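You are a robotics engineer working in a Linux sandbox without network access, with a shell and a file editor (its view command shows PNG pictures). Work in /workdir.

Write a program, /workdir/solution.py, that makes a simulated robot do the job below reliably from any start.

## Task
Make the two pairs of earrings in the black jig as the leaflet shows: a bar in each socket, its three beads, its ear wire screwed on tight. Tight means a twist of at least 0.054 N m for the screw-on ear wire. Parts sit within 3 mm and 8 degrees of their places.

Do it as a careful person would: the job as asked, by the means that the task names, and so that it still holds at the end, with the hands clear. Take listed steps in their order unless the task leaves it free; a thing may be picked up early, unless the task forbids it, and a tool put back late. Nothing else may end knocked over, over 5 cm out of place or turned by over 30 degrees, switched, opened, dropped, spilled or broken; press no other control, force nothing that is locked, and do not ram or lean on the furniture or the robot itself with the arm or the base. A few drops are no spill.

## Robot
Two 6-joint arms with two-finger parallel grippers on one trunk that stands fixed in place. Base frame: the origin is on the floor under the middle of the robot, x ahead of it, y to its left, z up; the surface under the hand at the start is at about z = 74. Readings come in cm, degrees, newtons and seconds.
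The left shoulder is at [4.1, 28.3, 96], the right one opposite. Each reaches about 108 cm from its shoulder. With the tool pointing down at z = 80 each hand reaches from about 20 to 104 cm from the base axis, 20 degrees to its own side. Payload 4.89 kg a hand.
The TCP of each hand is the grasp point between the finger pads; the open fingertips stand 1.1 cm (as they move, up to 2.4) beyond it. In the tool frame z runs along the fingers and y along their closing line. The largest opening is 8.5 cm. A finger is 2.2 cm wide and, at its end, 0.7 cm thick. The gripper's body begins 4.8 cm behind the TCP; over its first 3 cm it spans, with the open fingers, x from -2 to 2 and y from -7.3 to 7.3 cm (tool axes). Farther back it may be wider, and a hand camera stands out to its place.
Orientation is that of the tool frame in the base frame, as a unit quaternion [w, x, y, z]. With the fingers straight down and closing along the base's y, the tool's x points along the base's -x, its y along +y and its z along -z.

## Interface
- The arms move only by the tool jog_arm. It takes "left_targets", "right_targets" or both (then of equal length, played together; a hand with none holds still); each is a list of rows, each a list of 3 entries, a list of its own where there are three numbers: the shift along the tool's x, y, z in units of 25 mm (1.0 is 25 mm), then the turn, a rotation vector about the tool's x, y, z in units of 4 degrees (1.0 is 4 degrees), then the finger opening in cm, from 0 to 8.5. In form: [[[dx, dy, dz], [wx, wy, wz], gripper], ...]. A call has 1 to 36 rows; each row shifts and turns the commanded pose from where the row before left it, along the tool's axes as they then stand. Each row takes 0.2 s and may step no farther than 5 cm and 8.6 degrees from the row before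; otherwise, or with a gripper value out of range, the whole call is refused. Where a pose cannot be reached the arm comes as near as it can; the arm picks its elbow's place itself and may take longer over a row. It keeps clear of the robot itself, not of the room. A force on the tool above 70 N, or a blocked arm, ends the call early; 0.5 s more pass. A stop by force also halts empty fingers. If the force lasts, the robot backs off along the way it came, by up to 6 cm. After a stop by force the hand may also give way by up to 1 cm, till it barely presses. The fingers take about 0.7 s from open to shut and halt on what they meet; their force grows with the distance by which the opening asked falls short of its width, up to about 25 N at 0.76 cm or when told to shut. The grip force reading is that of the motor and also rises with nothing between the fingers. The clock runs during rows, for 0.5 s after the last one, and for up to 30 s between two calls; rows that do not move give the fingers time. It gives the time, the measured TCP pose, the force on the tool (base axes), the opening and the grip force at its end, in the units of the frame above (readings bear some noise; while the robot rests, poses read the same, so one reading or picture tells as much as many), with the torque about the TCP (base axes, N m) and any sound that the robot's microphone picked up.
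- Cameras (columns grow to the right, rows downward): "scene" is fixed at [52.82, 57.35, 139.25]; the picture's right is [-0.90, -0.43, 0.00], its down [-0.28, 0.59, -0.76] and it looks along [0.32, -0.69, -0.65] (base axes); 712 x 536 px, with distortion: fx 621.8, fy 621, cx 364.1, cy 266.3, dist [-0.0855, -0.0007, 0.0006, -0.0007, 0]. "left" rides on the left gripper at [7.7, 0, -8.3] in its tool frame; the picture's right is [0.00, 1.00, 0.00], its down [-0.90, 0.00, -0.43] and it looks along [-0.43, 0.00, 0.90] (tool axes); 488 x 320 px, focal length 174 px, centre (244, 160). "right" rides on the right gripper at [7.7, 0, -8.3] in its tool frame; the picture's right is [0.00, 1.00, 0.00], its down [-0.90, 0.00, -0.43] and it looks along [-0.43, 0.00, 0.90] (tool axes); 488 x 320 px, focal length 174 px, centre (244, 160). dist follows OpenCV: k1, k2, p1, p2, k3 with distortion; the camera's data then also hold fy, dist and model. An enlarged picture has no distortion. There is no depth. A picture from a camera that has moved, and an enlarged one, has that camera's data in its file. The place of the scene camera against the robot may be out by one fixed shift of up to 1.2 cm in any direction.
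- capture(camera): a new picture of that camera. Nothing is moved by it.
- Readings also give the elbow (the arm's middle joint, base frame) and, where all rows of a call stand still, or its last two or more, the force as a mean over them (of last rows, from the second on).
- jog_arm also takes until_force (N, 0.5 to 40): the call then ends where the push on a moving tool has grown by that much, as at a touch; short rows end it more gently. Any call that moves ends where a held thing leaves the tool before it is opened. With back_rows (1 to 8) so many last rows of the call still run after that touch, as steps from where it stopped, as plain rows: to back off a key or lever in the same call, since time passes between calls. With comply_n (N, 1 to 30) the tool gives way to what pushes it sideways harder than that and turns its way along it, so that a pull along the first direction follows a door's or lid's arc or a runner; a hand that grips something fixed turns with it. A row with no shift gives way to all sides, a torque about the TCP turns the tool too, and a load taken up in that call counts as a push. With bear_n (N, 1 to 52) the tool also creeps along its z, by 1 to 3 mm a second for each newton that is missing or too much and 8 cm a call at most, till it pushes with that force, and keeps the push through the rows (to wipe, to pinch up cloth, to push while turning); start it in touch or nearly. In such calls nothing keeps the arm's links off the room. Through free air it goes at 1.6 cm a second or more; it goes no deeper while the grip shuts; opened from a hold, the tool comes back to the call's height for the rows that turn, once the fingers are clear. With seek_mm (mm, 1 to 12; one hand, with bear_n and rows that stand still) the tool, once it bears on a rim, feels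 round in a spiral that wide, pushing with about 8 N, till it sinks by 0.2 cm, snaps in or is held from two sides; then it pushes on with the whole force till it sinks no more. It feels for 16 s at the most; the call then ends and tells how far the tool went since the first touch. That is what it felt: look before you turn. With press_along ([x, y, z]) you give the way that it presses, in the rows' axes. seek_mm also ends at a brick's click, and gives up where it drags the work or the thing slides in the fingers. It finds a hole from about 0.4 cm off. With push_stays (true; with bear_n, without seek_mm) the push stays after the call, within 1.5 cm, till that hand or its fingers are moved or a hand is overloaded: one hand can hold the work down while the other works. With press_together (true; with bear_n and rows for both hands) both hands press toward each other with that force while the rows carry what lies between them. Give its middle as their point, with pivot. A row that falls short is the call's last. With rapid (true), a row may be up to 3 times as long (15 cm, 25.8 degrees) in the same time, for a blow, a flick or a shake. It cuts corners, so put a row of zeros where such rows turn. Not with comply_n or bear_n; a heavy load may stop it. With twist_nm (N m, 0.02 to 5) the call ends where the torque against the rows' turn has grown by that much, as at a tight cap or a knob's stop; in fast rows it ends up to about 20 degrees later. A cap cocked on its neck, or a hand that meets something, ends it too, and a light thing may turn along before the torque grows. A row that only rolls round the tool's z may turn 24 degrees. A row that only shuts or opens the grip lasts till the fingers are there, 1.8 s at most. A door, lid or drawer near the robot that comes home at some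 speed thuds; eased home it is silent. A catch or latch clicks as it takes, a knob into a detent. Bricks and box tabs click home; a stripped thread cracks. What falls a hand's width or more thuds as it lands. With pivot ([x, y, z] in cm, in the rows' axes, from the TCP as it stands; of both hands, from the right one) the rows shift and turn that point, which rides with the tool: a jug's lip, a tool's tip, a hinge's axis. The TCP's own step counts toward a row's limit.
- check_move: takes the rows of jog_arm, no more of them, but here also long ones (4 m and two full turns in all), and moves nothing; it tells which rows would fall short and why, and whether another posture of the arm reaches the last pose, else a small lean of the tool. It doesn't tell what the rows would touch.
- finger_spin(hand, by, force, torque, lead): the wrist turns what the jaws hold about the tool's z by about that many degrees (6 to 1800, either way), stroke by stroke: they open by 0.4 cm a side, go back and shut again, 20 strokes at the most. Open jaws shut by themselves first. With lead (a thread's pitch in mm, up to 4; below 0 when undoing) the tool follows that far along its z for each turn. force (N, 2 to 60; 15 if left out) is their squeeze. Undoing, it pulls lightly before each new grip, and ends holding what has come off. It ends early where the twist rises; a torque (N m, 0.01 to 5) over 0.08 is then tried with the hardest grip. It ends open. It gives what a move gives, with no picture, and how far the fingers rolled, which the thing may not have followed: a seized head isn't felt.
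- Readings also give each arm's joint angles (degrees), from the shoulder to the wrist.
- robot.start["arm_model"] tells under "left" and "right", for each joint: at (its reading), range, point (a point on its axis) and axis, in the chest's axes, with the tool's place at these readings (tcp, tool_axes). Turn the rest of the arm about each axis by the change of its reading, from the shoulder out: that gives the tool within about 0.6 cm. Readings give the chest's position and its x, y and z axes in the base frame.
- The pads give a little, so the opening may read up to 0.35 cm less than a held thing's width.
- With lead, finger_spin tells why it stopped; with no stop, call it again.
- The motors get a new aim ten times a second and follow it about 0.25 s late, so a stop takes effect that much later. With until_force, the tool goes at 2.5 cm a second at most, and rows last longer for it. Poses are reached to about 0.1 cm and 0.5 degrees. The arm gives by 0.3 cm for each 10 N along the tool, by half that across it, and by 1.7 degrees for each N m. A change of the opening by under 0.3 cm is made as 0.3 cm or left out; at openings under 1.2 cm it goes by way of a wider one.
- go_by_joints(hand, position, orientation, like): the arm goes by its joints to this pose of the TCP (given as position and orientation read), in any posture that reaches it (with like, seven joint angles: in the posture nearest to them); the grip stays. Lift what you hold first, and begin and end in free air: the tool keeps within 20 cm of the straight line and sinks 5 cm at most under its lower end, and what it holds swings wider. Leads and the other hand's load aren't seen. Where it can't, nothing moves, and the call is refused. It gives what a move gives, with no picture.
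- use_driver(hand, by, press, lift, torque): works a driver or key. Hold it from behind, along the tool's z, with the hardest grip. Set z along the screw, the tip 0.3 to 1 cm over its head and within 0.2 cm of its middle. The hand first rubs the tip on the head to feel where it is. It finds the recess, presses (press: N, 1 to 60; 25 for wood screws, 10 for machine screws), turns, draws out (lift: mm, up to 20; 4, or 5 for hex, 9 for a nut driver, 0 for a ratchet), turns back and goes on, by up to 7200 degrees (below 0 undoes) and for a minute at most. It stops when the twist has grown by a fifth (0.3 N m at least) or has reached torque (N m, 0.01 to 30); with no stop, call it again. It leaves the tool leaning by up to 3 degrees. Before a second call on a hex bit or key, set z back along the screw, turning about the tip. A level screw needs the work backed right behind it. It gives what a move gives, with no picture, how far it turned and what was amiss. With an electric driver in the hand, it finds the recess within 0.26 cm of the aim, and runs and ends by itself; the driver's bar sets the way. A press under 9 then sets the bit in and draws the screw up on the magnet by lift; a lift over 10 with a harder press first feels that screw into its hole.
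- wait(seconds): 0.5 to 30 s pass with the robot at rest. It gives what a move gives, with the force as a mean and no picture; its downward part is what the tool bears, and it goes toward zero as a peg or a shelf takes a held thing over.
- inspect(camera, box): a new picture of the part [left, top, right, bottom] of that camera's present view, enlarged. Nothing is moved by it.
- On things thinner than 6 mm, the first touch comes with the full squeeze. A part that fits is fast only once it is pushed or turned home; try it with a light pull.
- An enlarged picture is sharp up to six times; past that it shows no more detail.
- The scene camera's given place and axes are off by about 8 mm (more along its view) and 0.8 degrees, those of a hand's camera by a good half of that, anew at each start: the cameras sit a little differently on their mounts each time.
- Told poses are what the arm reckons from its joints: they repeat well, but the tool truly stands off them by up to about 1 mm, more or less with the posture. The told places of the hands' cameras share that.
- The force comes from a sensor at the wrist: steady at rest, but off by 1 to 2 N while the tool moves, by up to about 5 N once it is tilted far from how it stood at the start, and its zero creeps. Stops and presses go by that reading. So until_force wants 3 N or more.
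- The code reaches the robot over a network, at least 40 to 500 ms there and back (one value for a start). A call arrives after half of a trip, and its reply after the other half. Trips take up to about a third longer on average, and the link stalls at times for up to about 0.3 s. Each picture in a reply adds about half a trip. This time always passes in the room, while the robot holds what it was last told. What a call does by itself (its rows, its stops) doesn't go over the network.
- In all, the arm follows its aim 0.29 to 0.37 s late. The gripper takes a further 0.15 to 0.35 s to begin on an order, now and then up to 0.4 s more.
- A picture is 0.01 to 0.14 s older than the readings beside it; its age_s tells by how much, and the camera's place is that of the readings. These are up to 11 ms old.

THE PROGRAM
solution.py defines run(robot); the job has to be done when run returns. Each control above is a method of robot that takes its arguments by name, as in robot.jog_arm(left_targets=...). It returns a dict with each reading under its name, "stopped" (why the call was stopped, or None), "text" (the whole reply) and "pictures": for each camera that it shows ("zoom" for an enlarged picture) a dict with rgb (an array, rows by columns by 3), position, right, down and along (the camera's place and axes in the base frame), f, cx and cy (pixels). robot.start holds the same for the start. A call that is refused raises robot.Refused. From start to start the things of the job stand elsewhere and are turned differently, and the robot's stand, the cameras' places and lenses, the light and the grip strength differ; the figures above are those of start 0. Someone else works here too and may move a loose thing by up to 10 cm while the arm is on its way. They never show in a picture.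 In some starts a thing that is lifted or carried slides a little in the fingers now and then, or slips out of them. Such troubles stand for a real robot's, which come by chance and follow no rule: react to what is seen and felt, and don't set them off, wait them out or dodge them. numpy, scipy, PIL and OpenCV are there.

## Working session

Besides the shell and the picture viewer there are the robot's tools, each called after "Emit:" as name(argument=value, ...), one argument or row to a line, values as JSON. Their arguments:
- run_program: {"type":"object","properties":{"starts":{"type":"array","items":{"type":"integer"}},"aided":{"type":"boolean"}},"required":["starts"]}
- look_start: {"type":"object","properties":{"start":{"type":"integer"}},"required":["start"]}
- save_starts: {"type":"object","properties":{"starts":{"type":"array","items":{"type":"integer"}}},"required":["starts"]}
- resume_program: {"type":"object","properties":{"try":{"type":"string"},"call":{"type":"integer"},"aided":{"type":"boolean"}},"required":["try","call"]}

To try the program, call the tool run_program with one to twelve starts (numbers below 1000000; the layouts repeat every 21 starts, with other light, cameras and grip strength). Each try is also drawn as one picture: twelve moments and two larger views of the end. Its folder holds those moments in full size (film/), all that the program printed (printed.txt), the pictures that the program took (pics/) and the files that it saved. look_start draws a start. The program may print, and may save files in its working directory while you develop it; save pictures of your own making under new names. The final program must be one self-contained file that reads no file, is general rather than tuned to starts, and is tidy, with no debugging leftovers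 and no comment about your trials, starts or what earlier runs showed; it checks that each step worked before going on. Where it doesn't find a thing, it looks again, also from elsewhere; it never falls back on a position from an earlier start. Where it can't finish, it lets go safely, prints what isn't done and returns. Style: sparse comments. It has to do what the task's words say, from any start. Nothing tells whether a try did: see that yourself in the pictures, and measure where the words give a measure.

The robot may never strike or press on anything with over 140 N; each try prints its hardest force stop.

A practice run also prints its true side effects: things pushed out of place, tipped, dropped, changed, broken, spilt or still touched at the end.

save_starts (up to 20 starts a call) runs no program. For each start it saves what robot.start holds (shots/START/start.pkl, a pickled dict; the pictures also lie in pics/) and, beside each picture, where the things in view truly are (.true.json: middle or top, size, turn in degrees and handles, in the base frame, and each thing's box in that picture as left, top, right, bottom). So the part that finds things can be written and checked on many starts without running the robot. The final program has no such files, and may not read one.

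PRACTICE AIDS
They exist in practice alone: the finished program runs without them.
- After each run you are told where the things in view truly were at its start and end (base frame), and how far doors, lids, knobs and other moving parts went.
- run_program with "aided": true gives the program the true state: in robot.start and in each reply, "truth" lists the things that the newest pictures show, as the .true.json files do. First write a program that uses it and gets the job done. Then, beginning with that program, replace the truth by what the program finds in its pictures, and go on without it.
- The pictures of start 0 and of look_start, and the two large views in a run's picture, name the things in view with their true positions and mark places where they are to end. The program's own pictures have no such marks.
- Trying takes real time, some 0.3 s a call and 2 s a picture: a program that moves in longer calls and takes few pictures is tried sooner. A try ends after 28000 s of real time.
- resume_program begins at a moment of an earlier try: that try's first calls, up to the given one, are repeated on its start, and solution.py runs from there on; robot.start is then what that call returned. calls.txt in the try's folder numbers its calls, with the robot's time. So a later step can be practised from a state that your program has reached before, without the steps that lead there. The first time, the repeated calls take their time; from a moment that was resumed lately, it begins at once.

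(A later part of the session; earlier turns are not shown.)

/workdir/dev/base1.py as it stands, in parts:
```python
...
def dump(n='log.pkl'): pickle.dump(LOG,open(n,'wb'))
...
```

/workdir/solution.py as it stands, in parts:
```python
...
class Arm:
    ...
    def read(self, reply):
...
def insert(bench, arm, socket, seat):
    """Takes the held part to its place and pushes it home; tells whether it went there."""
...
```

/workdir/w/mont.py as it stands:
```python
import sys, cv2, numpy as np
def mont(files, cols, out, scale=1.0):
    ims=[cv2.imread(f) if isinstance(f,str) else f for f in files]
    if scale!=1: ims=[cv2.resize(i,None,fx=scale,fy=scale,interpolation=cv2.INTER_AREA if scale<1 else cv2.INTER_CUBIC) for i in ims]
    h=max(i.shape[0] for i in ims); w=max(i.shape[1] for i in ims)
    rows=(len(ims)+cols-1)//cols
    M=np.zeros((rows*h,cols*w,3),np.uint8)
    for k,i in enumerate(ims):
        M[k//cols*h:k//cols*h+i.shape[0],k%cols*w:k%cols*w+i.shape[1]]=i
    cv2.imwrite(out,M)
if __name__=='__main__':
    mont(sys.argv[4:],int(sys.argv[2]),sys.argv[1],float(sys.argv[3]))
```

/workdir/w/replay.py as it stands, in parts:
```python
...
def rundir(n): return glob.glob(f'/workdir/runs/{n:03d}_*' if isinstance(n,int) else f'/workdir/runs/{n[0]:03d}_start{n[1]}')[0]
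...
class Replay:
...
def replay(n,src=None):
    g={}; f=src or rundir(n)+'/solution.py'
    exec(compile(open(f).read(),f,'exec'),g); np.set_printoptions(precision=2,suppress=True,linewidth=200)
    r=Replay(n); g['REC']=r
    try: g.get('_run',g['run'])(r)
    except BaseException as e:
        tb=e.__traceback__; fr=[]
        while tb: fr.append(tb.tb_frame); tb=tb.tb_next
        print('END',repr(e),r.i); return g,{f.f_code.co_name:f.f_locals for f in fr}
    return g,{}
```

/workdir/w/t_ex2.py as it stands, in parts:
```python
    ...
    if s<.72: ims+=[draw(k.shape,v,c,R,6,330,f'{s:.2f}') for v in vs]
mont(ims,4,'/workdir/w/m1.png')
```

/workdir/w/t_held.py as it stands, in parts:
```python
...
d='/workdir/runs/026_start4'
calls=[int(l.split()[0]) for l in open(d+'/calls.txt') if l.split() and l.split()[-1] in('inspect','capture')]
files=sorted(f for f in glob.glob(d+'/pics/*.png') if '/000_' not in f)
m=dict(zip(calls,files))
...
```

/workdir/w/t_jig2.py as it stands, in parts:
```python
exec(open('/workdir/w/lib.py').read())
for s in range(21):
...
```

Emit:
run_program(
  starts=[1,2,3,5,6,7,10,11,12,13,14,19],
  aided=true,
)

```text
start 1: the program ran to its end; ended at 703 s after 416 calls; force stops 0; side effects: none; picture: runs/032_start1/film.png
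truly, at the start (base frame, cm): earring bar middle [89.7, 13.3, 77.6], turned -90.0 degrees; chunky pink bicone middle [82.5, 25.6, 75.6], turned -67.0 degrees; silver rondelle middle [80.8, 15.3, 75.2], turned 168.0 degrees; chunky pink bicone middle [75.8, 8.9, 75.6], turned 162.0 degrees; earring bar middle [89.7, 17.9, 77.6], turned -90.0 degrees; chunky pink bicone middle [68.4, 11.3, 75.6], turned -66.0 degrees; silver rondelle middle [92.1, 28.7, 74.4], turned 95.0 degrees; chunky pink bicone middle [69.4, 23.2, 75.6], turned -105.0 degrees; earring bar middle [89.7, -13.7, 77.6], turned -90.0 degrees; chunky purple bicone middle [70.8, -11.5, 75.6], turned -95.0 degrees; silver rondelle middle [65.5, -5.7, 74.4], turned -31.0 degrees; chunky teal bicone middle [65.4, 0.5, 74.8], turned 106.0 degrees; earring bar middle [89.7, -18.3, 77.6], turned -90.0 degrees; chunky purple bicone middle [78.5, -21.5, 75.6], turned -166.0 degrees; silver rondelle middle [92.9, -28.9, 74.4], turned 143.0 degrees; chunky teal bicone middle [84.1, -33.7, 74.8], turned 103.0 degrees
truly, at the end (base frame, cm): earring bar middle [84.2, 2.0, 78.8], turned -89.0 degrees; chunky pink bicone middle [84.3, 6.4, 77.9], turned 159.0 degrees; silver rondelle middle [84.1, 2.1, 79.1], turned -122.0 degrees; chunky pink bicone middle [84.1, 2.0, 77.9], turned 155.0 degrees; earring bar middle [84.2, 6.4, 78.8], turned -90.0 degrees; chunky pink bicone middle [84.1, 2.0, 80.3], turned -75.0 degrees; silver rondelle middle [84.3, 6.4, 79.1], turned -9.0 degrees; chunky pink bicone middle [84.2, 6.3, 80.3], turned -120.0 degrees; earring bar middle [84.2, -2.4, 78.8], turned -90.0 degrees; chunky purple bicone middle [84.2, -2.4, 77.9], turned -68.0 degrees; silver rondelle middle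 [84.2, -2.4, 79.1], turned -14.0 degrees; chunky teal bicone middle [84.2, -2.4, 80.3], turned 91.0 degrees; earring bar middle [84.2, -6.8, 78.8], turned -91.0 degrees; chunky purple bicone middle [84.2, -6.8, 77.9], turned -68.0 degrees; silver rondelle middle [84.2, -6.7, 79.1], turned -113.0 degrees; chunky teal bicone middle [84.3, -6.8, 80.3], turned 135.0 degrees
18 cal left [84.14 -0.31 76.57] -0.31 [ 0.12 -0.25  0.3   0.01  0.09 -0.47] 1.0
35 cal right [84.25 -0.2  76.5 ] 0.35 [-0.12  0.31  0.23 -0.21  0.18  0.09] 1.0
92 survey missing [] t 124.5
203 LAY DOWN pink 1
415 Traceback (most recent call last):
  File "solution.py", line 1369, in run
    assemble(bench)
    ~~~~~~~~^^^^^^^
  File "solution.py", line 1347, in assemble
    add_part(bench, socket)
    ~~~~~~~~^^^^^^^^^^^^^^^
  File "solution.py", line 1165, in add_part
    raise LookupError(f'the {name} cannot be grasped')
LookupError: the wire cannot be grasped

Stopped because the wire cannot be grasped. Not done: earring 1: wire, tightening; earring 2: wire, tightening; earring 3: wire, tightening; earring 4: wire, tightening
calls 417 real 844 cpu 51

start 2: the program ran to its end; ended at 917 s after 557 calls; force stops 0; side effects: none; picture: runs/032_start2/film.png
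truly, at the start (base frame, cm): earring bar middle [89.7, 13.3, 77.6], turned -90.0 degrees; chunky pink bicone middle [74.4, -13.8, 75.7], turned -157.0 degrees; silver rondelle middle [76.5, 23.8, 75.2], turned 71.0 degrees; chunky pink bicone middle [72.4, 23.7, 75.6], turned -6.0 degrees; earring bar middle [89.7, 17.9, 77.6], turned -90.0 degrees; chunky pink bicone middle [83.5, 14.5, 75.6], turned 142.0 degrees; silver rondelle middle [68.9, 16.9, 75.2], turned 171.0 degrees; chunky pink bicone middle [77.9, 16.9, 75.6], turned 96.0 degrees; earring bar middle [89.7, -13.7, 77.6], turned -90.0 degrees; chunky purple bicone middle [83.2, -17.5, 75.6], turned 14.0 degrees; silver rondelle middle [68.2, -17.0, 75.2], turned 144.0 degrees; chunky teal bicone middle [69.8, -25.7, 75.6], turned 59.0 degrees; earring bar middle [89.7, -18.3, 77.6], turned -90.0 degrees; chunky purple bicone middle [81.8, -33.5, 74.8], turned 38.0 degrees; silver rondelle middle [65.3, -3.7, 74.4], turned 120.0 degrees; chunky teal bicone middle [90.6, -30.9, 74.8], turned 60.0 degrees
truly, at the end (base frame, cm): earring bar middle [84.2, 2.0, 78.8], turned -91.0 degrees; chunky pink bicone middle [72.7, -14.9, 75.5], turned 136.0 degrees; silver rondelle middle [84.2, 6.5, 79.1], turned 140.0 degrees; chunky pink bicone middle [72.4, 23.7, 75.6], turned -6.0 degrees; earring bar middle [84.2, 6.4, 78.8], turned -90.0 degrees; chunky pink bicone middle [84.3, 2.0, 77.9], turned 156.0 degrees; silver rondelle middle [80.5, 2.7, 75.4], turned -96.0 degrees; chunky pink bicone middle [84.3, 6.4, 77.9], turned 24.0 degrees; earring bar middle [84.2, -2.4, 78.8], turned -90.0 degrees; chunky purple bicone middle [84.2, -2.5, 77.9], turned 68.0 degrees; silver rondelle middle [84.1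, -2.4, 79.1], turned 175.0 degrees; chunky teal bicone middle [69.8, -25.7, 75.6], turned 59.0 degrees; earring bar middle [84.2, -6.8, 78.8], turned -90.0 degrees; chunky purple bicone middle [84.3, -6.8, 77.9], turned 68.0 degrees; silver rondelle middle [84.3, 2.0, 79.1], turned 131.0 degrees; chunky teal bicone middle [90.6, -30.9, 74.8], turned 60.0 degrees
18 cal left [84.13 -0.2  76.59] -0.11 [ 0.66  0.26 -0.   -0.06  0.28 -0.15] 0.99
35 cal right [84.22 -0.19 76.49] -0.12 [-0.07 -0.01 -0.02  0.51  0.21 -0.92] 0.99
90 survey missing [] t 124.0
105 push bar True 0.29 [-0.02 -0.03] [1.3 0.5 1.2]
166 LAY DOWN bar 3
303 push rondelle False -0.57 [ 0.05 -0.05] [-0.6  0.8  7.8]
313 TROUBLE rondelle 1 <run_path>.Trouble: the rondelle did not stay in its place None 2.57
379 LAY DOWN rondelle 2
556 Traceback (most recent call last):
  File "solution.py", line 1369, in run
    assemble(bench)
    ~~~~~~~~^^^^^^^
  File "solution.py", line 1347, in assemble
    add_part(bench, socket)
    ~~~~~~~~^^^^^^^^^^^^^^^
  File "solution.py", line 1162, in add_part
    part = supply(bench, name, socket)
  File "solution.py", line 1156, in supply
    raise LookupError(f'no {name} is to be found')
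LookupError: no rondelle is to be found

Stopped because no rondelle is to be found. Not done: earring 1: pink, wire, tightening; earring 2: pink, wire, tightening; earring 3: teal, wire, tightening; earring 4: rondelle, teal, wire, tightening
calls 558 real 1022 cpu 93

start 3: the program ran to its end; ended at 970 s after 586 calls; force stops 0; side effects: none; picture: runs/032_start3/film.png
truly, at the start (base frame, cm): earring bar middle [89.7, 8.3, 77.6], turned -90.0 degrees; chunky pink bicone middle [65.5, 6.2, 74.8], turned -173.0 degrees; silver rondelle middle [70.4, -11.7, 75.2], turned 64.0 degrees; chunky pink bicone middle [71.4, 23.6, 74.8], turned 163.0 degrees; earring bar middle [89.7, 12.9, 77.6], turned -90.0 degrees; chunky pink bicone middle [71.2, -1.3, 75.6], turned 91.0 degrees; silver rondelle middle [78.9, 14.6, 75.2], turned -147.0 degrees; chunky pink bicone middle [69.0, 2.8, 75.6], turned 79.0 degrees; earring bar middle [89.7, -18.7, 77.6], turned -90.0 degrees; chunky purple bicone middle [65.2, -2.3, 74.8], turned -175.0 degrees; silver rondelle middle [81.9, 11.5, 75.2], turned 67.0 degrees; chunky teal bicone middle [75.8, 10.1, 75.6], turned 34.0 degrees; earring bar middle [89.7, -23.3, 77.6], turned -90.0 degrees; chunky purple bicone middle [79.5, -29.1, 75.6], turned -90.0 degrees; silver rondelle middle [69.0, -16.9, 75.2], turned -76.0 degrees; chunky teal bicone middle [77.7, -34.1, 74.8], turned -116.0 degrees
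truly, at the end (base frame, cm): earring bar middle [84.2, 1.4, 78.8], turned -92.0 degrees; chunky pink bicone middle [84.2, 1.4, 80.3], turned -178.0 degrees; silver rondelle middle [84.2, -7.4, 79.1], turned 83.0 degrees; chunky pink bicone middle [84.2, 1.4, 77.9], turned -154.0 degrees; earring bar middle [84.2, -3.0, 78.8], turned -89.0 degrees; chunky pink bicone middle [84.3, -2.9, 77.9], turned 68.0 degrees; silver rondelle middle [84.2, 1.4, 79.1], turned -112.0 degrees; chunky pink bicone middle [84.2, -3.0, 80.3], turned 45.0 degrees; earring bar middle [84.2, -7.4, 78.8], turned -90.0 degrees; chunky purple bicone middle [84.2, -11.9, 77.9], turned -113.0 degrees; silver rondelle middle [84.2, -2.9, 79.1], turned 34.0 degrees; chunky teal bicone middle [84.3, -11.8, 80.3], turned -106.0 degrees; earring bar middle [84.2, -11.8, 78.8], turned -93.0 degrees; chunky purple bicone middle [84.2, -7.4, 77.9], turned -111.0 degrees; silver rondelle middle [84.2, -11.8, 79.1], turned -62.0 degrees; chunky teal bicone middle [84.2, -7.3, 80.3], turned 0.0 degrees
18 cal left [84.18 -5.11 76.57] -0.26 [ 0.04 -0.63  0.37 -0.22  0.37  0.42] 0.99
35 cal right [84.25 -5.17 76.49] -0.33 [ 0.28 -0.17 -0.27 -0.03  0.29 -0.34] 0.97
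90 survey missing [] t 106.7
103 LAY DOWN bar 0
121 LAY DOWN bar 0
139 LAY DOWN bar 0
332 push rondelle True 2.61 [ 0.03 -0.  ] [ 1.  -0.4  0.1]
337 push rondelle True 2.63 [ 0.12 -0.12] [0.8 0.1 0.7]
342 push rondelle True 2.63 [-0.08  0.04] [ 0.7 -0.5  0.1]
348 push rondelle True -0.21 [0.2  0.04] [0.5 0.2 2.6]
366 push rondelle True -0.25 [0.05 0.13] [ 0.21 -1.5   1.7 ]
381 push rondelle True -0.21 [0.01 0.04] [ 0.91 -1.79  2.  ]
398 LAY DOWN pink 0
478 TROUBLE teal 3 <run_path>.Trouble: the teal is not where it was None 2.81
483 not there teal [-8.48 15.32 -0.93]
578 tight 13 182 0.23 1.22 t 956.3
584 Traceback (most recent call last):
  File "solution.py", line 1369, in run
    assemble(bench)
    ~~~~~~~~^^^^^^^
  File "solution.py", line 1347, in assemble
    add_part(bench, socket)
    ~~~~~~~~^^^^^^^^^^^^^^^
  File "solution.py", line 1165, in add_part
    raise LookupError(f'the {name} cannot be grasped')
LookupError: the wire cannot be grasped

Stopped because the wire cannot be grasped. Not done: earring 2: wire, tightening; earring 3: wire, tightening; earring 4: wire, tightening
calls 587 real 1482 cpu 73

start 5: the program ran to its end; ended at 900 s after 517 calls; force stops 0; side effects: none; picture: runs/032_start5/film.png
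truly, at the start (base frame, cm): earring bar middle [89.7, 3.3, 77.6], turned -90.0 degrees; chunky pink bicone middle [73.1, 0.5, 75.6], turned 75.0 degrees; silver rondelle middle [81.2, 13.5, 75.2], turned -9.0 degrees; chunky pink bicone middle [77.1, 6.9, 75.6], turned 31.0 degrees; earring bar middle [89.7, 7.9, 77.6], turned -90.0 degrees; chunky pink bicone middle [90.6, 18.6, 74.8], turned -52.0 degrees; silver rondelle middle [71.2, 15.4, 75.2], turned 150.0 degrees; chunky pink bicone middle [78.8, 2.7, 75.6], turned 117.0 degrees; earring bar middle [89.7, -23.7, 77.6], turned -90.0 degrees; chunky purple bicone middle [70.4, -7.5, 75.6], turned 112.0 degrees; silver rondelle middle [70.7, -17.8, 75.2], turned -67.0 degrees; chunky teal bicone middle [78.9, -0.8, 75.6], turned 50.0 degrees; earring bar middle [89.7, -28.3, 77.6], turned -90.0 degrees; chunky purple bicone middle [83.6, -32.6, 75.6], turned -13.0 degrees; silver rondelle middle [83.6, -22.6, 75.2], turned -127.0 degrees; chunky teal bicone middle [72.9, -43.9, 74.8], turned 168.0 degrees
truly, at the end (base frame, cm): earring bar middle [84.2, -8.0, 78.8], turned -88.0 degrees; chunky pink bicone middle [84.2, -3.7, 80.3], turned 94.0 degrees; silver rondelle middle [84.3, -3.6, 79.1], turned -31.0 degrees; chunky pink bicone middle [84.2, -7.9, 80.3], turned 0.0 degrees; earring bar middle [84.2, -3.6, 78.8], turned -93.0 degrees; chunky pink bicone middle [84.3, -3.7, 77.9], turned -18.0 degrees; chunky pink bicone middle [84.2, -8.0, 77.9], turned 113.0 degrees; earring bar middle [84.2, -12.4, 78.8], turned -89.0 degrees; chunky purple bicone middle [84.2, -16.8, 77.9], turned 159.0 degrees; silver rondelle middle [84.2, -12.4, 79.1], turned -42.0 degrees; chunky teal bicone middle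 [84.2, -12.5, 80.3], turned 74.0 degrees; earring bar middle [84.2, -16.8, 78.8], turned -89.0 degrees; chunky purple bicone middle [84.3, -12.4, 77.9], turned 69.0 degrees; chunky teal bicone middle [84.3, -16.8, 80.3], turned -151.0 degrees; screw-on ear wire middle [65.4, 5.1, 74.5], turned 0.0 degrees; screw-on ear wire middle [84.3, -3.9, 82.6], turned 102.0 degrees
18 cal left [ 84.21 -10.18  76.46] 0.03 [-0.35  0.06  0.08  0.16 -0.26 -0.73] 0.99
35 cal right [ 84.15 -10.17  76.44] -0.14 [ 0.29  0.02 -0.31  0.22 -0.17 -0.08] 0.99
94 survey missing [] t 126.5
166 push bar True 0.25 [ 0.02 -0.01] [0.6 0.2 1. ]
243 TROUBLE purple 3 <run_path>.Trouble: the purple is not where it was None 2.77
247 not there purple [-13.81   2.68  -0.9 ]
319 push rondelle True -0.21 [0.05 0.06] [1.1 0.8 2.9]
333 push rondelle True 2.74 [ 0.04 -0.01] [0.2 0.5 1.6]
357 LAY DOWN pink 0
509 tight 14 17 0.16 1.18 t 885.0
515 Traceback (most recent call last):
  File "solution.py", line 1369, in run
    assemble(bench)
    ~~~~~~~~^^^^^^^
  File "solution.py", line 1347, in assemble
    add_part(bench, socket)
    ~~~~~~~~^^^^^^^^^^^^^^^
  File "solution.py", line 1165, in add_part
    raise LookupError(f'the {name} cannot be grasped')
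LookupError: the wire cannot be grasped

Stopped because the wire cannot be grasped. Not done: earring 2: wire, tightening; earring 3: wire, tightening; earring 4: wire, tightening
calls 518 real 1367 cpu 60

start 6: the program ran to its end; ended at 503 s after 344 calls; force stops 0; side effects: none; picture: runs/032_start6/film.png
truly, at the start (base frame, cm): earring bar middle [89.7, 13.3, 77.6], turned -90.0 degrees; chunky pink bicone middle [68.0, 2.5, 75.6], turned -91.0 degrees; silver rondelle middle [76.0, 20.7, 75.2], turned 118.0 degrees; chunky pink bicone middle [71.1, 14.2, 75.6], turned -137.0 degrees; earring bar middle [89.7, 17.9, 77.6], turned -90.0 degrees; chunky pink bicone middle [73.0, 6.6, 75.6], turned -131.0 degrees; silver rondelle middle [82.8, 28.4, 74.4], turned -45.0 degrees; chunky pink bicone middle [78.4, 25.4, 75.6], turned -42.0 degrees; earring bar middle [89.7, -13.7, 77.6], turned -90.0 degrees; chunky purple bicone middle [76.0, -16.6, 75.6], turned 26.0 degrees; silver rondelle middle [70.2, -25.3, 75.2], turned -136.0 degrees; chunky teal bicone middle [69.0, 5.4, 75.6], turned 98.0 degrees; earring bar middle [89.7, -18.3, 77.6], turned -90.0 degrees; chunky purple bicone middle [74.0, -25.7, 75.6], turned 51.0 degrees; silver rondelle middle [72.1, -2.9, 75.2], turned -99.0 degrees; chunky teal bicone middle [86.0, -32.4, 74.8], turned -62.0 degrees
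truly, at the end (base frame, cm): earring bar middle [89.7, 13.3, 77.6], turned -88.0 degrees; chunky pink bicone middle [68.0, 2.5, 75.6], turned -90.0 degrees; silver rondelle middle [76.0, 20.7, 75.2], turned 118.0 degrees; chunky pink bicone middle [71.1, 14.2, 75.6], turned -137.0 degrees; earring bar middle [84.2, 6.4, 78.8], turned -88.0 degrees; chunky pink bicone middle [73.0, 6.6, 75.6], turned -131.0 degrees; silver rondelle middle [82.8, 28.4, 74.4], turned -45.0 degrees; chunky pink bicone middle [78.4, 25.4, 75.6], turned -42.0 degrees; earring bar middle [84.2, 2.0, 78.8], turned -90.0 degrees; chunky purple bicone middle [76.0, -16.6, 75.6], turned 27.0 degrees; silver rondelle middle [70.2, -25.3, 75.2], turned -136.0 degrees; chunky teal bicone middle [69.0, 5.4, 75.6], turned 98.0 degrees; earring bar middle [84.2, -2.4, 78.8], turned -90.0 degrees; chunky purple bicone middle [74.0, -25.7, 75.6], turned 51.0 degrees; silver rondelle middle [72.1, -2.9, 75.2], turned -99.0 degrees; chunky teal bicone middle [86.0, -32.4, 74.8], turned -62.0 degrees
18 cal left [84.15 -0.13 76.49] -0.0 [-0.26 -0.79  0.01  0.37  0.27  0.32] 1.0
35 cal right [84.14 -0.21 76.47] 0.05 [-0.26  0.07 -0.19 -0.34 -0.35  1.03] 0.98
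90 survey missing [] t 108.0
119 TROUBLE bar 1 <run_path>.Trouble: the hand was stopped on its way stopped in row 2 (left hand): the held thing left the tool; the commanded pose is now the measured one 0.0
343 Traceback (most recent call last):
  File "solution.py", line 1369, in run
    assemble(bench)
    ~~~~~~~~^^^^^^^
  File "solution.py", line 1347, in assemble
    add_part(bench, socket)
    ~~~~~~~~^^^^^^^^^^^^^^^
  File "solution.py", line 1162, in add_part
    part = supply(bench, name, socket)
  File "solution.py", line 1156, in supply
    raise LookupError(f'no {name} is to be found')
LookupError: no bar is to be found

Stopped because no bar is to be found. Not done: earring 1: pink, rondelle, pink, wire, tightening; earring 2: pink, rondelle, pink, wire, tightening; earring 3: purple, rondelle, teal, wire, tightening; earring 4: bar, purple, rondelle, teal, wire, tightening
calls 345 real 634 cpu 80

start 7: the program ran to its end; ended at 607 s after 403 calls; force stops 0; side effects: none; picture: runs/032_start7/film.png
truly, at the start (base frame, cm): earring bar middle [89.7, 13.3, 77.6], turned -90.0 degrees; chunky pink bicone middle [61.4, -5.6, 74.7], turned 117.0 degrees; silver rondelle middle [73.2, 17.5, 75.2], turned 154.0 degrees; chunky pink bicone middle [69.7, -0.5, 75.6], turned -49.0 degrees; earring bar middle [89.7, 17.9, 77.6], turned -90.0 degrees; chunky pink bicone middle [76.4, 28.4, 74.8], turned 128.0 degrees; silver rondelle middle [76.5, 8.9, 75.2], turned -114.0 degrees; chunky pink bicone middle [70.6, 24.3, 75.6], turned -93.0 degrees; earring bar middle [89.7, -13.7, 77.6], turned -90.0 degrees; chunky purple bicone middle [65.3, -13.7, 74.8], turned 87.0 degrees; silver rondelle middle [69.6, -15.0, 75.2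], turned -109.0 degrees; chunky teal bicone middle [72.9, 7.1, 75.6], turned 151.0 degrees; earring bar middle [89.7, -18.3, 77.6], turned -90.0 degrees; chunky purple bicone middle [81.3, -33.6, 74.8], turned -67.0 degrees; silver rondelle middle [75.5, -13.7, 75.2], turned 110.0 degrees; chunky teal bicone middle [75.4, -21.8, 75.6], turned 136.0 degrees
truly, at the end (base frame, cm): earring bar middle [84.2, 2.0, 78.8], turned -91.0 degrees; chunky pink bicone middle [84.3, 2.0, 80.3], turned 135.0 degrees; silver rondelle middle [84.2, 6.3, 79.1], turned 127.0 degrees; chunky pink bicone middle [84.2, 2.0, 77.9], turned -23.0 degrees; earring bar middle [84.2, 6.4, 78.8], turned -90.0 degrees; chunky pink bicone middle [84.2, 6.4, 77.9], turned 157.0 degrees; silver rondelle middle [84.2, 2.0, 79.1], turned -116.0 degrees; chunky pink bicone middle [84.2, 6.3, 80.3], turned -46.0 degrees; earring bar middle [84.2, -2.4, 78.8], turned -92.0 degrees; chunky purple bicone middle [84.3, -2.4, 77.9], turned 158.0 degrees; silver rondelle middle [84.2, -6.9, 79.1], turned -108.0 degrees; chunky teal bicone middle [84.2, -6.9, 80.3], turned 134.0 degrees; earring bar middle [84.2, -6.8, 78.8], turned -90.0 degrees; chunky purple bicone middle [84.3, -6.8, 77.9], turned -22.0 degrees; silver rondelle middle [84.3, -2.5, 79.1], turned 124.0 degrees; chunky teal bicone middle [84.2, -2.5, 80.3], turned 134.0 degrees
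18 cal left [84.2  -0.18 76.36] 0.46 [-0.09 -0.4  -0.65 -0.23  0.27  0.8 ] 0.98
35 cal right [84.18 -0.21 76.52] 0.16 [-0.07  0.53 -0.35  0.19  0.01 -0.39] 0.98
90 survey missing [] t 105.0
126 push bar True 0.31 [-0.01  0.05] [ 0.5 -0.3  0.7]
282 push rondelle True 2.68 [ 0.02 -0.04] [-0.3 -0.1  0.6]
288 push rondelle True -0.21 [ 0.25 -0.03] [ 0.2 -0.3  1.5]
402 Traceback (most recent call last):
  File "solution.py", line 1369, in run
    assemble(bench)
    ~~~~~~~~^^^^^^^
  File "solution.py", line 1347, in assemble
    add_part(bench, socket)
    ~~~~~~~~^^^^^^^^^^^^^^^
  File "solution.py", line 1165, in add_part
    raise LookupError(f'the {name} cannot be grasped')
LookupError: the wire cannot be grasped

Stopped because the wire cannot be grasped. Not done: earring 1: wire, tightening; earring 2: wire, tightening; earring 3: wire, tightening; earring 4: wire, tightening
calls 404 real 768 cpu 49

start 10: the program ran to its end; ended at 1362 s after 785 calls; force stops 0; side effects: none; picture: runs/032_start10/film.png
truly, at the start (base frame, cm): earring bar middle [94.7, 3.3, 77.6], turned -90.0 degrees; chunky pink bicone middle [73.1, -2.5, 75.6], turned -139.0 degrees; silver rondelle middle [77.5, 18.2, 74.4], turned -9.0 degrees; chunky pink bicone middle [78.6, 4.7, 75.6], turned 18.0 degrees; earring bar middle [94.7, 7.9, 77.6], turned -90.0 degrees; chunky pink bicone middle [77.5, 10.2, 75.6], turned 157.0 degrees; silver rondelle middle [73.0, 12.6, 75.2], turned -108.0 degrees; chunky pink bicone middle [75.8, -11.6, 75.6], turned 43.0 degrees; earring bar middle [94.7, -23.7, 77.6], turned -90.0 degrees; chunky purple bicone middle [73.1, -25.5, 75.6], turned 14.0 degrees; silver rondelle middle [73.2, -16.5, 75.2], turned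 141.0 degrees; chunky teal bicone middle [81.3, -0.9, 75.6], turned 77.0 degrees; earring bar middle [94.7, -28.3, 77.6], turned -90.0 degrees; chunky purple bicone middle [97.2, -43.5, 74.8], turned -30.0 degrees; silver rondelle middle [83.8, -25.6, 75.2], turned 51.0 degrees; chunky teal bicone middle [91.3, -39.2, 74.8], turned -109.0 degrees
truly, at the end (base frame, cm): chunky pink bicone middle [89.1, -3.7, 80.3], turned 113.0 degrees; silver rondelle middle [89.2, -16.9, 79.1], turned 152.0 degrees; chunky pink bicone middle [89.2, -8.1, 77.9], turned 117.0 degrees; earring bar middle [89.2, -3.7, 78.8], turned -91.0 degrees; chunky pink bicone middle [89.1, -3.7, 77.9], turned 31.0 degrees; silver rondelle middle [89.1, -3.7, 79.1], turned -61.0 degrees; chunky pink bicone middle [89.1, -8.0, 80.3], turned 33.0 degrees; earring bar middle [89.2, -12.5, 78.8], turned -88.0 degrees; chunky purple bicone middle [89.3, -12.5, 77.9], turned 116.0 degrees; silver rondelle middle [89.1, -8.0, 79.1], turned 166.0 degrees; chunky teal bicone middle [89.3, -12.5, 80.3], turned 78.0 degrees; earring bar middle [89.2, -16.9, 78.8], turned -95.0 degrees; chunky purple bicone middle [89.3, -16.9, 77.9], turned 25.0 degrees; silver rondelle middle [89.3, -12.5, 79.1], turned 19.0 degrees; chunky teal bicone middle [89.2, -16.9, 80.3], turned -15.0 degrees; screw-on ear wire middle [89.4, -3.9, 82.6], turned 140.0 degrees
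18 cal left [ 89.25 -10.21  76.61] 0.25 [ 0.01 -0.05 -0.58 -0.37  0.51 -0.57] 1.0
35 cal right [ 89.18 -10.21  76.57] -0.67 [ 0.56 -0.17  0.9  -0.27  0.   -0.11] 0.98
90 survey missing [] t 101.0
159 LAY DOWN bar 3
200 push pink True -0.23 [-0.01  0.01] [0.5  0.11 2.  ]
223 push pink True -0.29 [0.09 0.03] [0.59 0.51 2.3 ]
272 TROUBLE rondelle 0 <run_path>.Trouble: the hand was stopped on its way stopped in row 18 (left hand): the held thing left the tool; the commanded pose is now the measured one 0.0
317 push rondelle True -0.26 [0.05 0.08] [0.2 0.3 2.5]
465 TROUBLE wire 0 <run_path>.Trouble: the wire is not where it was None 2.48
469 not there wire [-1.24 19.06 -1.1 ]
545 tight 13 182 0.29 1.26 t 828.5
619 tight 13 199 0.16 1.26 t 996.4
698 tight 13 185 0.17 1.18 t 1171.9
777 tight 13 182 0.14 1.26 t 1349.5
calls 786 real 3152 cpu 72

start 11: the program ran to its end; ended at 1286 s after 682 calls; force stops 0; side effects: none; picture: runs/032_start11/film.png
truly, at the start (base frame, cm): earring bar middle [89.7, 8.3, 77.6], turned -90.0 degrees; chunky pink bicone middle [62.5, 2.7, 74.7], turned -108.0 degrees; silver rondelle middle [68.5, -14.7, 75.2], turned -177.0 degrees; chunky pink bicone middle [84.9, 9.7, 75.6], turned 168.0 degrees; earring bar middle [89.7, 12.9, 77.6], turned -90.0 degrees; chunky pink bicone middle [77.9, -15.1, 75.6], turned -56.0 degrees; silver rondelle middle [69.9, -20.8, 75.2], turned 89.0 degrees; chunky pink bicone middle [69.9, 10.8, 75.6], turned -165.0 degrees; earring bar middle [89.7, -18.7, 77.6], turned -90.0 degrees; chunky purple bicone middle [70.3, -4.4, 75.6], turned 28.0 degrees; silver rondelle middle [71.6, -23.7, 75.2], turned 59.0 degrees; chunky teal bicone middle [65.3, -7.9, 74.8], turned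 152.0 degrees; earring bar middle [89.7, -23.3, 77.6], turned -90.0 degrees; chunky purple bicone middle [72.1, -34.2, 74.8], turned -59.0 degrees; silver rondelle middle [71.0, 2.3, 75.2], turned 13.0 degrees; chunky teal bicone middle [83.7, -30.1, 75.6], turned 141.0 degrees
truly, at the end (base frame, cm): earring bar middle [84.2, -3.0, 78.8], turned -94.0 degrees; chunky pink bicone middle [84.2, 1.4, 80.3], turned -178.0 degrees; silver rondelle middle [84.2, -3.0, 79.1], turned -156.0 degrees; chunky pink bicone middle [84.2, 1.5, 77.9], turned -154.0 degrees; earring bar middle [84.2, 1.4, 78.8], turned -92.0 degrees; chunky pink bicone middle [84.2, -3.0, 80.3], turned -42.0 degrees; silver rondelle middle [84.2, -7.4, 79.1], turned 131.0 degrees; chunky pink bicone middle [84.2, -3.0, 77.9], turned 162.0 degrees; earring bar middle [84.2, -7.4, 78.8], turned -92.0 degrees; chunky purple bicone middle [84.2, -7.4, 77.9], turned 72.0 degrees; silver rondelle middle [84.2, -11.8, 79.1], turned 80.0 degrees; chunky teal bicone middle [84.2, -11.7, 80.3], turned 165.0 degrees; earring bar middle [84.2, -11.8, 78.8], turned -94.0 degrees; chunky purple bicone middle [84.2, -11.8, 77.9], turned 68.0 degrees; silver rondelle middle [84.2, 1.4, 79.1], turned 13.0 degrees; chunky teal bicone middle [84.2, -7.4, 80.3], turned 95.0 degrees
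18 cal left [84.17 -5.28 76.54] 0.1 [-0.38  0.42  0.08  0.19 -0.28  0.79] 0.93
35 cal right [84.24 -5.17 76.53] 0.01 [ 0.28 -0.05  0.44  0.02  0.09 -0.11] 0.98
90 survey missing [] t 113.7
205 push pink True -0.22 [ 0.11 -0.03] [0.2 0.1 1.3]
327 push pink True 2.05 [-0. -0.] [1.9 0.8 0.5]
474 tight 14 14 0.17 1.2 t 811.9
548 tight 13 185 0.19 1.25 t 997.8
562 TROUBLE wire 2 <run_path>.Trouble: the hand was stopped on its way stopped in row 10 (right hand): the held thing left the tool; the commanded pose is now the measured one 0.0
668 tight 14 8 0.22 1.25 t 1261.6
681 Traceback (most recent call last):
  File "solution.py", line 1369, in run
    assemble(bench)
    ~~~~~~~~^^^^^^^
  File "solution.py", line 1347, in assemble
    add_part(bench, socket)
    ~~~~~~~~^^^^^^^^^^^^^^^
  File "solution.py", line 1165, in add_part
    raise LookupError(f'the {name} cannot be grasped')
LookupError: the wire cannot be grasped

Stopped because the wire cannot be grasped. Not done: earring 4: wire, tightening
calls 683 real 2715 cpu 61

start 12: the program ran to its end; ended at 956 s after 486 calls; force stops 0; side effects: none; picture: runs/032_start12/film.png
truly, at the start (base frame, cm): earring bar middle [61.7, 4.7, 77.6], turned 0.0 degrees; chunky pink bicone middle [69.7, -12.9, 75.6], turned 65.0 degrees; silver rondelle middle [63.4, -14.0, 75.2], turned -1.0 degrees; chunky pink bicone middle [85.1, -8.1, 75.6], turned 102.0 degrees; earring bar middle [57.1, 4.7, 77.6], turned 0.0 degrees; chunky pink bicone middle [62.7, -9.5, 75.6], turned 71.0 degrees; silver rondelle middle [53.8, -13.2, 75.2], turned 148.0 degrees; chunky pink bicone middle [46.4, -0.7, 74.8], turned -94.0 degrees; earring bar middle [88.7, 4.7, 77.6], turned 0.0 degrees; chunky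 purple bicone middle [90.1, -17.1, 75.6], turned 81.0 degrees; silver rondelle middle [63.0, -6.1, 75.2], turned -115.0 degrees; chunky teal bicone middle [94.9, -19.7, 74.8], turned 64.0 degrees; earring bar middle [93.3, 4.7, 77.6], turned 0.0 degrees; chunky purple bicone middle [107.0, -9.3, 74.8], turned -60.0 degrees; silver rondelle middle [86.0, -15.7, 75.2], turned -142.0 degrees; chunky teal bicone middle [98.5, -11.6, 75.6], turned -57.0 degrees
truly, at the end (base frame, cm): earring bar middle [73.0, -0.8, 78.8], turned 0.0 degrees; chunky pink bicone middle [68.6, -0.9, 80.3], turned 89.0 degrees; silver rondelle middle [81.8, -0.7, 79.1], turned -8.0 degrees; chunky pink bicone middle [72.9, -0.8, 80.3], turned 179.0 degrees; earring bar middle [68.6, -0.8, 78.8], turned -4.0 degrees; chunky pink bicone middle [73.0, -0.8, 77.9], turned 23.0 degrees; silver rondelle middle [68.6, -0.8, 79.1], turned -172.0 degrees; chunky pink bicone middle [68.6, -0.9, 77.9], turned -64.0 degrees; earring bar middle [77.4, -0.8, 78.8], turned 1.0 degrees; chunky purple bicone middle [77.4, -0.9, 77.9], turned 67.0 degrees; silver rondelle middle [73.0, -0.9, 79.1], turned -71.0 degrees; chunky teal bicone middle [81.8, -0.7, 80.3], turned 0.0 degrees; earring bar middle [81.8, -0.8, 78.8], turned 0.0 degrees; chunky purple bicone middle [81.9, -0.7, 77.9], turned 21.0 degrees; chunky teal bicone middle [77.4, -0.9, 80.3], turned -46.0 degrees; screw-on ear wire middle [46.1, 6.1, 74.5], turned -47.0 degrees
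18 cal left [75.28 -0.89 76.51] 89.89 [-0.17 -0.36  0.03 -0.36  0.09 -0.21] 0.99
35 cal right [75.14 -0.75 76.51] 90.17 [ 0.69  0.46 -0.14  0.22  0.27 -0.18] 0.99
96 survey missing [] t 160.5
114 push bar True 0.23 [-0.05  0.07] [ 0.4 -0.   1.1]
178 push bar True 0.22 [0.02 0.07] [2.   0.29 0.7 ]
478 tight 14 11 0.18 1.25 t 939.4
484 Traceback (most recent call last):
  File "solution.py", line 1369, in run
    assemble(bench)
    ~~~~~~~~^^^^^^^
  File "solution.py", line 1347, in assemble
    add_part(bench, socket)
    ~~~~~~~~^^^^^^^^^^^^^^^
  File "solution.py", line 1165, in add_part
    raise LookupError(f'the {name} cannot be grasped')
LookupError: the wire cannot be grasped

Stopped because the wire cannot be grasped. Not done: earring 2: wire, tightening; earring 3: wire, tightening; earring 4: wire, tightening
calls 487 real 1557 cpu 55

start 13: the program ran to its end; ended at 591 s after 424 calls; force stops 0; side effects: none; picture: runs/032_start13/film.png
truly, at the start (base frame, cm): earring bar middle [89.7, 13.3, 77.6], turned -90.0 degrees; chunky pink bicone middle [70.3, 2.9, 75.6], turned 139.0 degrees; silver rondelle middle [65.4, -13.4, 74.4], turned 165.0 degrees; chunky pink bicone middle [93.8, 28.5, 74.8], turned 163.0 degrees; earring bar middle [89.7, 17.9, 77.6], turned -90.0 degrees; chunky pink bicone middle [69.8, 17.9, 75.6], turned 144.0 degrees; silver rondelle middle [72.2, -10.6, 75.2], turned 58.0 degrees; chunky pink bicone middle [73.4, 21.1, 75.6], turned 37.0 degrees; earring bar middle [89.7, -13.7, 77.6], turned -90.0 degrees; chunky purple bicone middle [70.4, -17.1, 75.6], turned -151.0 degrees; silver rondelle middle [84.4, -17.5, 75.2], turned 67.0 degrees; chunky teal bicone middle [62.7, 14.3, 74.7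], turned -161.0 degrees; earring bar middle [89.7, -18.3, 77.6], turned -90.0 degrees; chunky purple bicone middle [71.4, -22.8, 75.6], turned -91.0 degrees; silver rondelle middle [81.5, -15.3, 75.2], turned 25.0 degrees; chunky teal bicone middle [89.1, -34.1, 74.8], turned 15.0 degrees
truly, at the end (base frame, cm): earring bar middle [84.2, 2.0, 78.8], turned -88.0 degrees; chunky pink bicone middle [84.2, 1.9, 77.9], turned 113.0 degrees; silver rondelle middle [84.1, -6.8, 79.1], turned 179.0 degrees; chunky pink bicone middle [84.2, 6.5, 77.9], turned -98.0 degrees; earring bar middle [84.2, 6.4, 78.8], turned -90.0 degrees; chunky pink bicone middle [84.3, 1.9, 80.3], turned 135.0 degrees; chunky pink bicone middle [84.2, 6.5, 80.3], turned 15.0 degrees; earring bar middle [84.2, -2.4, 78.8], turned -90.0 degrees; chunky purple bicone middle [84.2, -2.4, 77.9], turned -110.0 degrees; chunky teal bicone middle [84.3, -6.8, 80.3], turned 62.0 degrees; earring bar middle [84.2, -6.8, 78.8], turned -90.0 degrees; chunky purple bicone middle [84.1, -6.8, 77.9], turned -67.0 degrees; chunky teal bicone middle [84.2, -2.4, 80.3], turned 45.0 degrees; screw-on ear wire middle [72.8, -6.2, 75.3], turned -75.0 degrees; screw-on ear wire middle [66.7, 7.6, 75.3], turned 108.0 degrees; screw-on ear wire middle [72.8, -2.7, 75.3], turned -62.0 degrees
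18 cal left [84.29 -0.18 76.57] -0.05 [ 0.52  0.31 -0.42  0.19 -0.25  0.93] 0.97
35 cal right [84.24 -0.25 76.49] -0.1 [ 0.27  0.03  0.35 -0.39  0.33  0.76] 0.88
92 survey missing [] t 96.6
126 push bar True 0.22 [ 0.01 -0.  ] [0.6 0.  0.5]
262 push rondelle True -0.3 [ 0.01 -0.02] [ 0.1 -0.1 -0.6]
275 LAY DOWN rondelle 1
298 push rondelle True -0.25 [ 0.08 -0.04] [0.5 0.5 1. ]
314 push rondelle True 2.6 [-0.03  0.02] [-0.3  0.5  2. ]
321 push rondelle True -0.33 [0.14 0.13] [-0.3  0.4  3.5]
423 Traceback (most recent call last):
  File "solution.py", line 1369, in run
    assemble(bench)
    ~~~~~~~~^^^^^^^
  File "solution.py", line 1347, in assemble
    add_part(bench, socket)
    ~~~~~~~~^^^^^^^^^^^^^^^
  File "solution.py", line 1165, in add_part
    raise LookupError(f'the {name} cannot be grasped')
LookupError: the wire cannot be grasped

Stopped because the wire cannot be grasped. Not done: earring 1: wire, tightening; earring 2: wire, tightening; earring 3: wire, tightening; earring 4: wire, tightening
calls 425 real 753 cpu 49

start 14: the program ran to its end; ended at 1139 s after 697 calls; force stops 0; side effects: none; picture: runs/032_start14/film.png
truly, at the start (base frame, cm): earring bar middle [89.7, 13.3, 77.6], turned -90.0 degrees; chunky pink bicone middle [72.6, 28.6, 74.8], turned 98.0 degrees; silver rondelle middle [76.6, -10.7, 75.2], turned -25.0 degrees; chunky pink bicone middle [84.1, 12.5, 75.6], turned 58.0 degrees; earring bar middle [89.7, 17.9, 77.6], turned -90.0 degrees; chunky pink bicone middle [71.6, 6.7, 75.6], turned 8.0 degrees; silver rondelle middle [70.7, 10.7, 75.2], turned 118.0 degrees; chunky pink bicone middle [78.5, 8.8, 75.6], turned -161.0 degrees; earring bar middle [89.7, -13.7, 77.6], turned -90.0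 degrees; chunky purple bicone middle [69.2, -9.4, 75.6], turned -124.0 degrees; silver rondelle middle [70.1, -4.8, 75.2], turned 111.0 degrees; chunky teal bicone middle [62.5, 0.2, 74.8], turned -5.0 degrees; earring bar middle [89.7, -18.3, 77.6], turned -90.0 degrees; chunky purple bicone middle [72.4, -23.7, 75.6], turned 3.0 degrees; silver rondelle middle [65.4, -15.9, 74.4], turned 0.0 degrees; chunky teal bicone middle [72.6, -32.5, 74.7], turned 162.0 degrees
truly, at the end (base frame, cm): earring bar middle [84.2, 2.0, 78.8], turned -90.0 degrees; chunky pink bicone middle [84.1, 6.4, 77.9], turned -20.0 degrees; silver rondelle middle [84.1, -2.4, 79.1], turned -3.0 degrees; chunky pink bicone middle [84.1, 2.0, 77.9], turned 116.0 degrees; earring bar middle [84.2, 6.4, 78.8], turned -94.0 degrees; chunky pink bicone middle [84.1, 2.0, 80.3], turned 7.0 degrees; chunky pink bicone middle [84.1, 6.4, 80.3], turned -177.0 degrees; earring bar middle [84.2, -6.8, 78.8], turned -90.0 degrees; chunky purple bicone middle [84.1, -2.4, 77.9], turned -150.0 degrees; silver rondelle middle [84.1, 2.0, 79.1], turned 135.0 degrees; chunky teal bicone middle [84.1, -2.4, 80.3], turned 5.0 degrees; earring bar middle [84.2, -2.4, 78.8], turned -91.0 degrees; chunky purple bicone middle [84.2, -6.8, 77.9], turned -22.0 degrees; silver rondelle middle [84.2, -6.8, 79.1], turned 17.0 degrees; chunky teal bicone middle [84.2, -6.9, 80.3], turned 91.0 degrees; screw-on ear wire middle [84.5, -2.5, 82.6], turned 154.0 degrees
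18 cal left [84.2  -0.19 76.57] 0.07 [ 0.28 -0.02  0.14  0.08 -0.08  1.01] 1.0
35 cal right [84.19 -0.2  76.46] -0.74 [ 0.44 -0.53  1.02 -0.49 -0.48  0.07] 0.98
94 survey missing [] t 92.4
146 LAY DOWN bar 2
168 push bar True 0.26 [-0.02 -0.03] [0.59 0.61 0.7 ]
253 LAY DOWN purple 2
530 tight 14 7 0.17 1.24 t 769.4
610 tight 14 15 0.22 1.27 t 948.6
689 tight 13 190 0.13 1.21 t 1126.5
695 Traceback (most recent call last):
  File "solution.py", line 1369, in run
    assemble(bench)
    ~~~~~~~~^^^^^^^
  File "solution.py", line 1347, in assemble
    add_part(bench, socket)
    ~~~~~~~~^^^^^^^^^^^^^^^
  File "solution.py", line 1165, in add_part
    raise LookupError(f'the {name} cannot be grasped')
LookupError: the wire cannot be grasped

Stopped because the wire cannot be grasped. Not done: earring 4: wire, tightening
calls 698 real 2567 cpu 59

start 19: the program ran to its end; ended at 906 s after 552 calls; force stops 0; side effects: none; picture: runs/032_start19/film.png
truly, at the start (base frame, cm): earring bar middle [89.7, 3.3, 77.6], turned -90.0 degrees; chunky pink bicone middle [85.6, -23.7, 75.6], turned -94.0 degrees; silver rondelle middle [65.4, -12.4, 74.4], turned 149.0 degrees; chunky pink bicone middle [68.4, -19.6, 75.6], turned -43.0 degrees; earring bar middle [89.7, 7.9, 77.6], turned -90.0 degrees; chunky pink bicone middle [83.6, 3.0, 75.6], turned -43.0 degrees; silver rondelle middle [85.6, 7.2, 75.2], turned 134.0 degrees; chunky pink bicone middle [68.9, 8.6, 75.6], turned -178.0 degrees; earring bar middle [89.7, -23.7, 77.6], turned -90.0 degrees; chunky purple bicone middle [62.9, -34.2, 74.7], turned 137.0 degrees; silver rondelle middle [65.9, -25.1, 74.4], turned 60.0 degrees; chunky teal bicone middle [73.7, -29.7, 75.6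], turned -48.0 degrees; earring bar middle [89.7, -28.3, 77.6], turned -90.0 degrees; chunky purple bicone middle [89.5, -43.9, 74.8], turned -137.0 degrees; silver rondelle middle [68.9, -2.3, 75.2], turned -18.0 degrees; chunky teal bicone middle [71.6, -34.6, 75.6], turned -56.0 degrees
truly, at the end (base frame, cm): earring bar middle [84.2, -8.0, 78.8], turned -90.0 degrees; chunky pink bicone middle [84.1, -8.0, 80.3], turned -105.0 degrees; silver rondelle middle [84.2, -16.8, 79.1], turned 166.0 degrees; chunky pink bicone middle [84.2, -3.6, 80.3], turned 4.0 degrees; earring bar middle [84.2, -3.6, 78.8], turned -34.0 degrees; chunky pink bicone middle [84.2, -3.6, 77.9], turned -17.0 degrees; silver rondelle middle [84.2, -3.6, 79.1], turned 152.0 degrees; chunky pink bicone middle [84.1, -8.0, 77.9], turned 157.0 degrees; earring bar middle [84.2, -12.4, 78.8], turned -89.0 degrees; chunky purple bicone middle [84.1, -16.8, 77.9], turned 72.0 degrees; silver rondelle middle [84.3, -12.5, 79.1], turned 77.0 degrees; chunky teal bicone middle [84.2, -12.5, 80.3], turned -105.0 degrees; earring bar middle [84.2, -16.8, 78.8], turned -90.0 degrees; chunky purple bicone middle [84.2, -12.5, 77.9], turned -66.0 degrees; silver rondelle middle [84.1, -8.0, 79.1], turned -4.0 degrees; chunky teal bicone middle [84.1, -16.8, 80.3], turned 30.0 degrees
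18 cal left [ 84.21 -10.17  76.62] -0.21 [ 0.2  -0.36  0.29 -0.02  0.    0.13] 0.99
35 cal right [ 84.21 -10.25  76.47] 0.14 [-0.06  0.32  0.06 -0.06 -0.58 -0.76] 1.0
93 survey missing [] t 115.5
128 LAY DOWN bar 1
184 LAY DOWN bar 3
248 push pink True -0.2 [-0.07 -0.06] [0.1 0.2 1.4]
265 LAY DOWN purple 2
284 LAY DOWN purple 2
340 push rondelle True -0.23 [0.07 0.01] [-0.7  0.7  2.5]
467 push teal True -0.29 [0.06 0.1 ] [ 0.1 -0.1  1.7]
544 tight 14 8 0.23 1.25 t 892.6
550 Traceback (most recent call last):
  File "solution.py", line 1369, in run
    assemble(bench)
    ~~~~~~~~^^^^^^^
  File "solution.py", line 1347, in assemble
    add_part(bench, socket)
    ~~~~~~~~^^^^^^^^^^^^^^^
  File "solution.py", line 1165, in add_part
    raise LookupError(f'the {name} cannot be grasped')
LookupError: the wire cannot be grasped

Stopped because the wire cannot be grasped. Not done: earring 2: wire, tightening; earring 3: wire, tightening; earring 4: wire, tightening
calls 553 real 1412 cpu 67
```

```bash
cd /workdir; cat > w/pcs.py <<'E'
# pcs.py cols scale run_start:call ...
import sys,glob,cv2; sys.path.insert(0,'/workdir/w')
from mont import mont
ims=[]
for a in sys.argv[3:]:
    r,cs=a.split(':'); n,s=r.split('_'); d=f'/workdir/runs/{int(n):03d}_start{s}'
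    calls=[int(l.split()[0]) for l in open(d+'/calls.txt') if l.split() and l.split()[-1] in('inspect','capture')]
    files=sorted(f for f in glob.glob(d+'/pics/*.png') if '/000_' not in f)
    m=dict(zip(calls,files))
    for c in map(int,cs.split(',')):
        c=min(m,key=lambda k:abs(k-c)); im=cv2.resize(cv2.imread(m[c]),(488,320)); cv2.putText(im,f's{s} {c}',(4,22),0,.8,(0,0,255),2); ims.append(im)
mont(ims,int(sys.argv[1]),'/workdir/w/m1.png',float(sys.argv[2]))
E
for s in 1 3 5 7 11 12 13 14 19; do echo $s $(grep "  ex wire" runs/032_start$s/notes.txt | tail -1); done; python3 w/pcs.py 3 .9 32_1:415 32_3:584 32_5:515 32_7:402 32_11:681 32_12:484 32_13:423 32_14:695 32_19:550
cat > w/states.py <<'E'
import sys,pickle,io,contextlib; sys.path.insert(0,'/workdir/w')
import replay as rp
def state(b):
    P=lambda p:p and (p.name,p.centre.tolist(),p.R.tolist(),p.seen)
    return dict(arms=[(a.jig.origin.tolist(),float(a.jig.yaw),a.fix.tolist(),float(a.grip),P(a.load)) for a in b.arms],loose=[P(p) for p in b.loose],stacks=[[P(p) for p in s] for s in b.stacks],tight=sorted(b.tight))
for a in sys.argv[1:]:
    r=tuple(map(int,a.split('_'))); g={}; f=rp.rundir(r)+'/solution.py'
    exec(compile(open(f).read(),f,'exec'),g); R=rp.Replay(r); g['REC']=R; out=[]
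    plan=g['plan']
    def spy(bench,part,socket,tried):
        out.append(dict(state(bench),call=R.i-1,part=bench.loose.index(part),socket=socket)); return plan(bench,part,socket,tried)
    g['plan']=spy
    with contextlib.redirect_stdout(io.StringIO()):
        try: g['_run'](R)
        except BaseException as e: pass
    pickle.dump(out,open(rp.rundir(r)+'/states.pkl','wb')); print(a,len(out),R.i,len(R.log),flush=True)
E
export OMP_NUM_THREADS=1 OPENBLAS_NUM_THREADS=1; (python3 w/states.py 32_1 32_3 32_5 32_7 32_10 32_2 > /tmp/s1.txt 2>&1 &) ; (python3 w/states.py 32_11 32_12 32_13 32_14 32_19 32_6 > /tmp/s2.txt 2>&1 &)
```

```text
1 82 ex wire 0.84 [-13.57 3.3 -1.14] 91
3 483 ex wire 0.09 [-8.59 13.92 -1.25] 0
5 247 ex wire 0.07 [-13.62 1.38 -1.03] 0
7 86 ex wire 0.8 [-15.75 7.18 -1.1 ] 88
11 681 ex wire 0.78 [ 1.28 -10.38 -1.1 ] 91
12 96 ex wire 0.84 [ 7.37 28.11 -1.93] 88
13 86 ex wire 0.79 [-18.45 7.55 -1.8 ] 61
14 84 ex wire 0.73 [-12.94 2.09 -1.09] 89
19 88 ex wire 0.86 [-18.77 11.18 -1.93] 91
```

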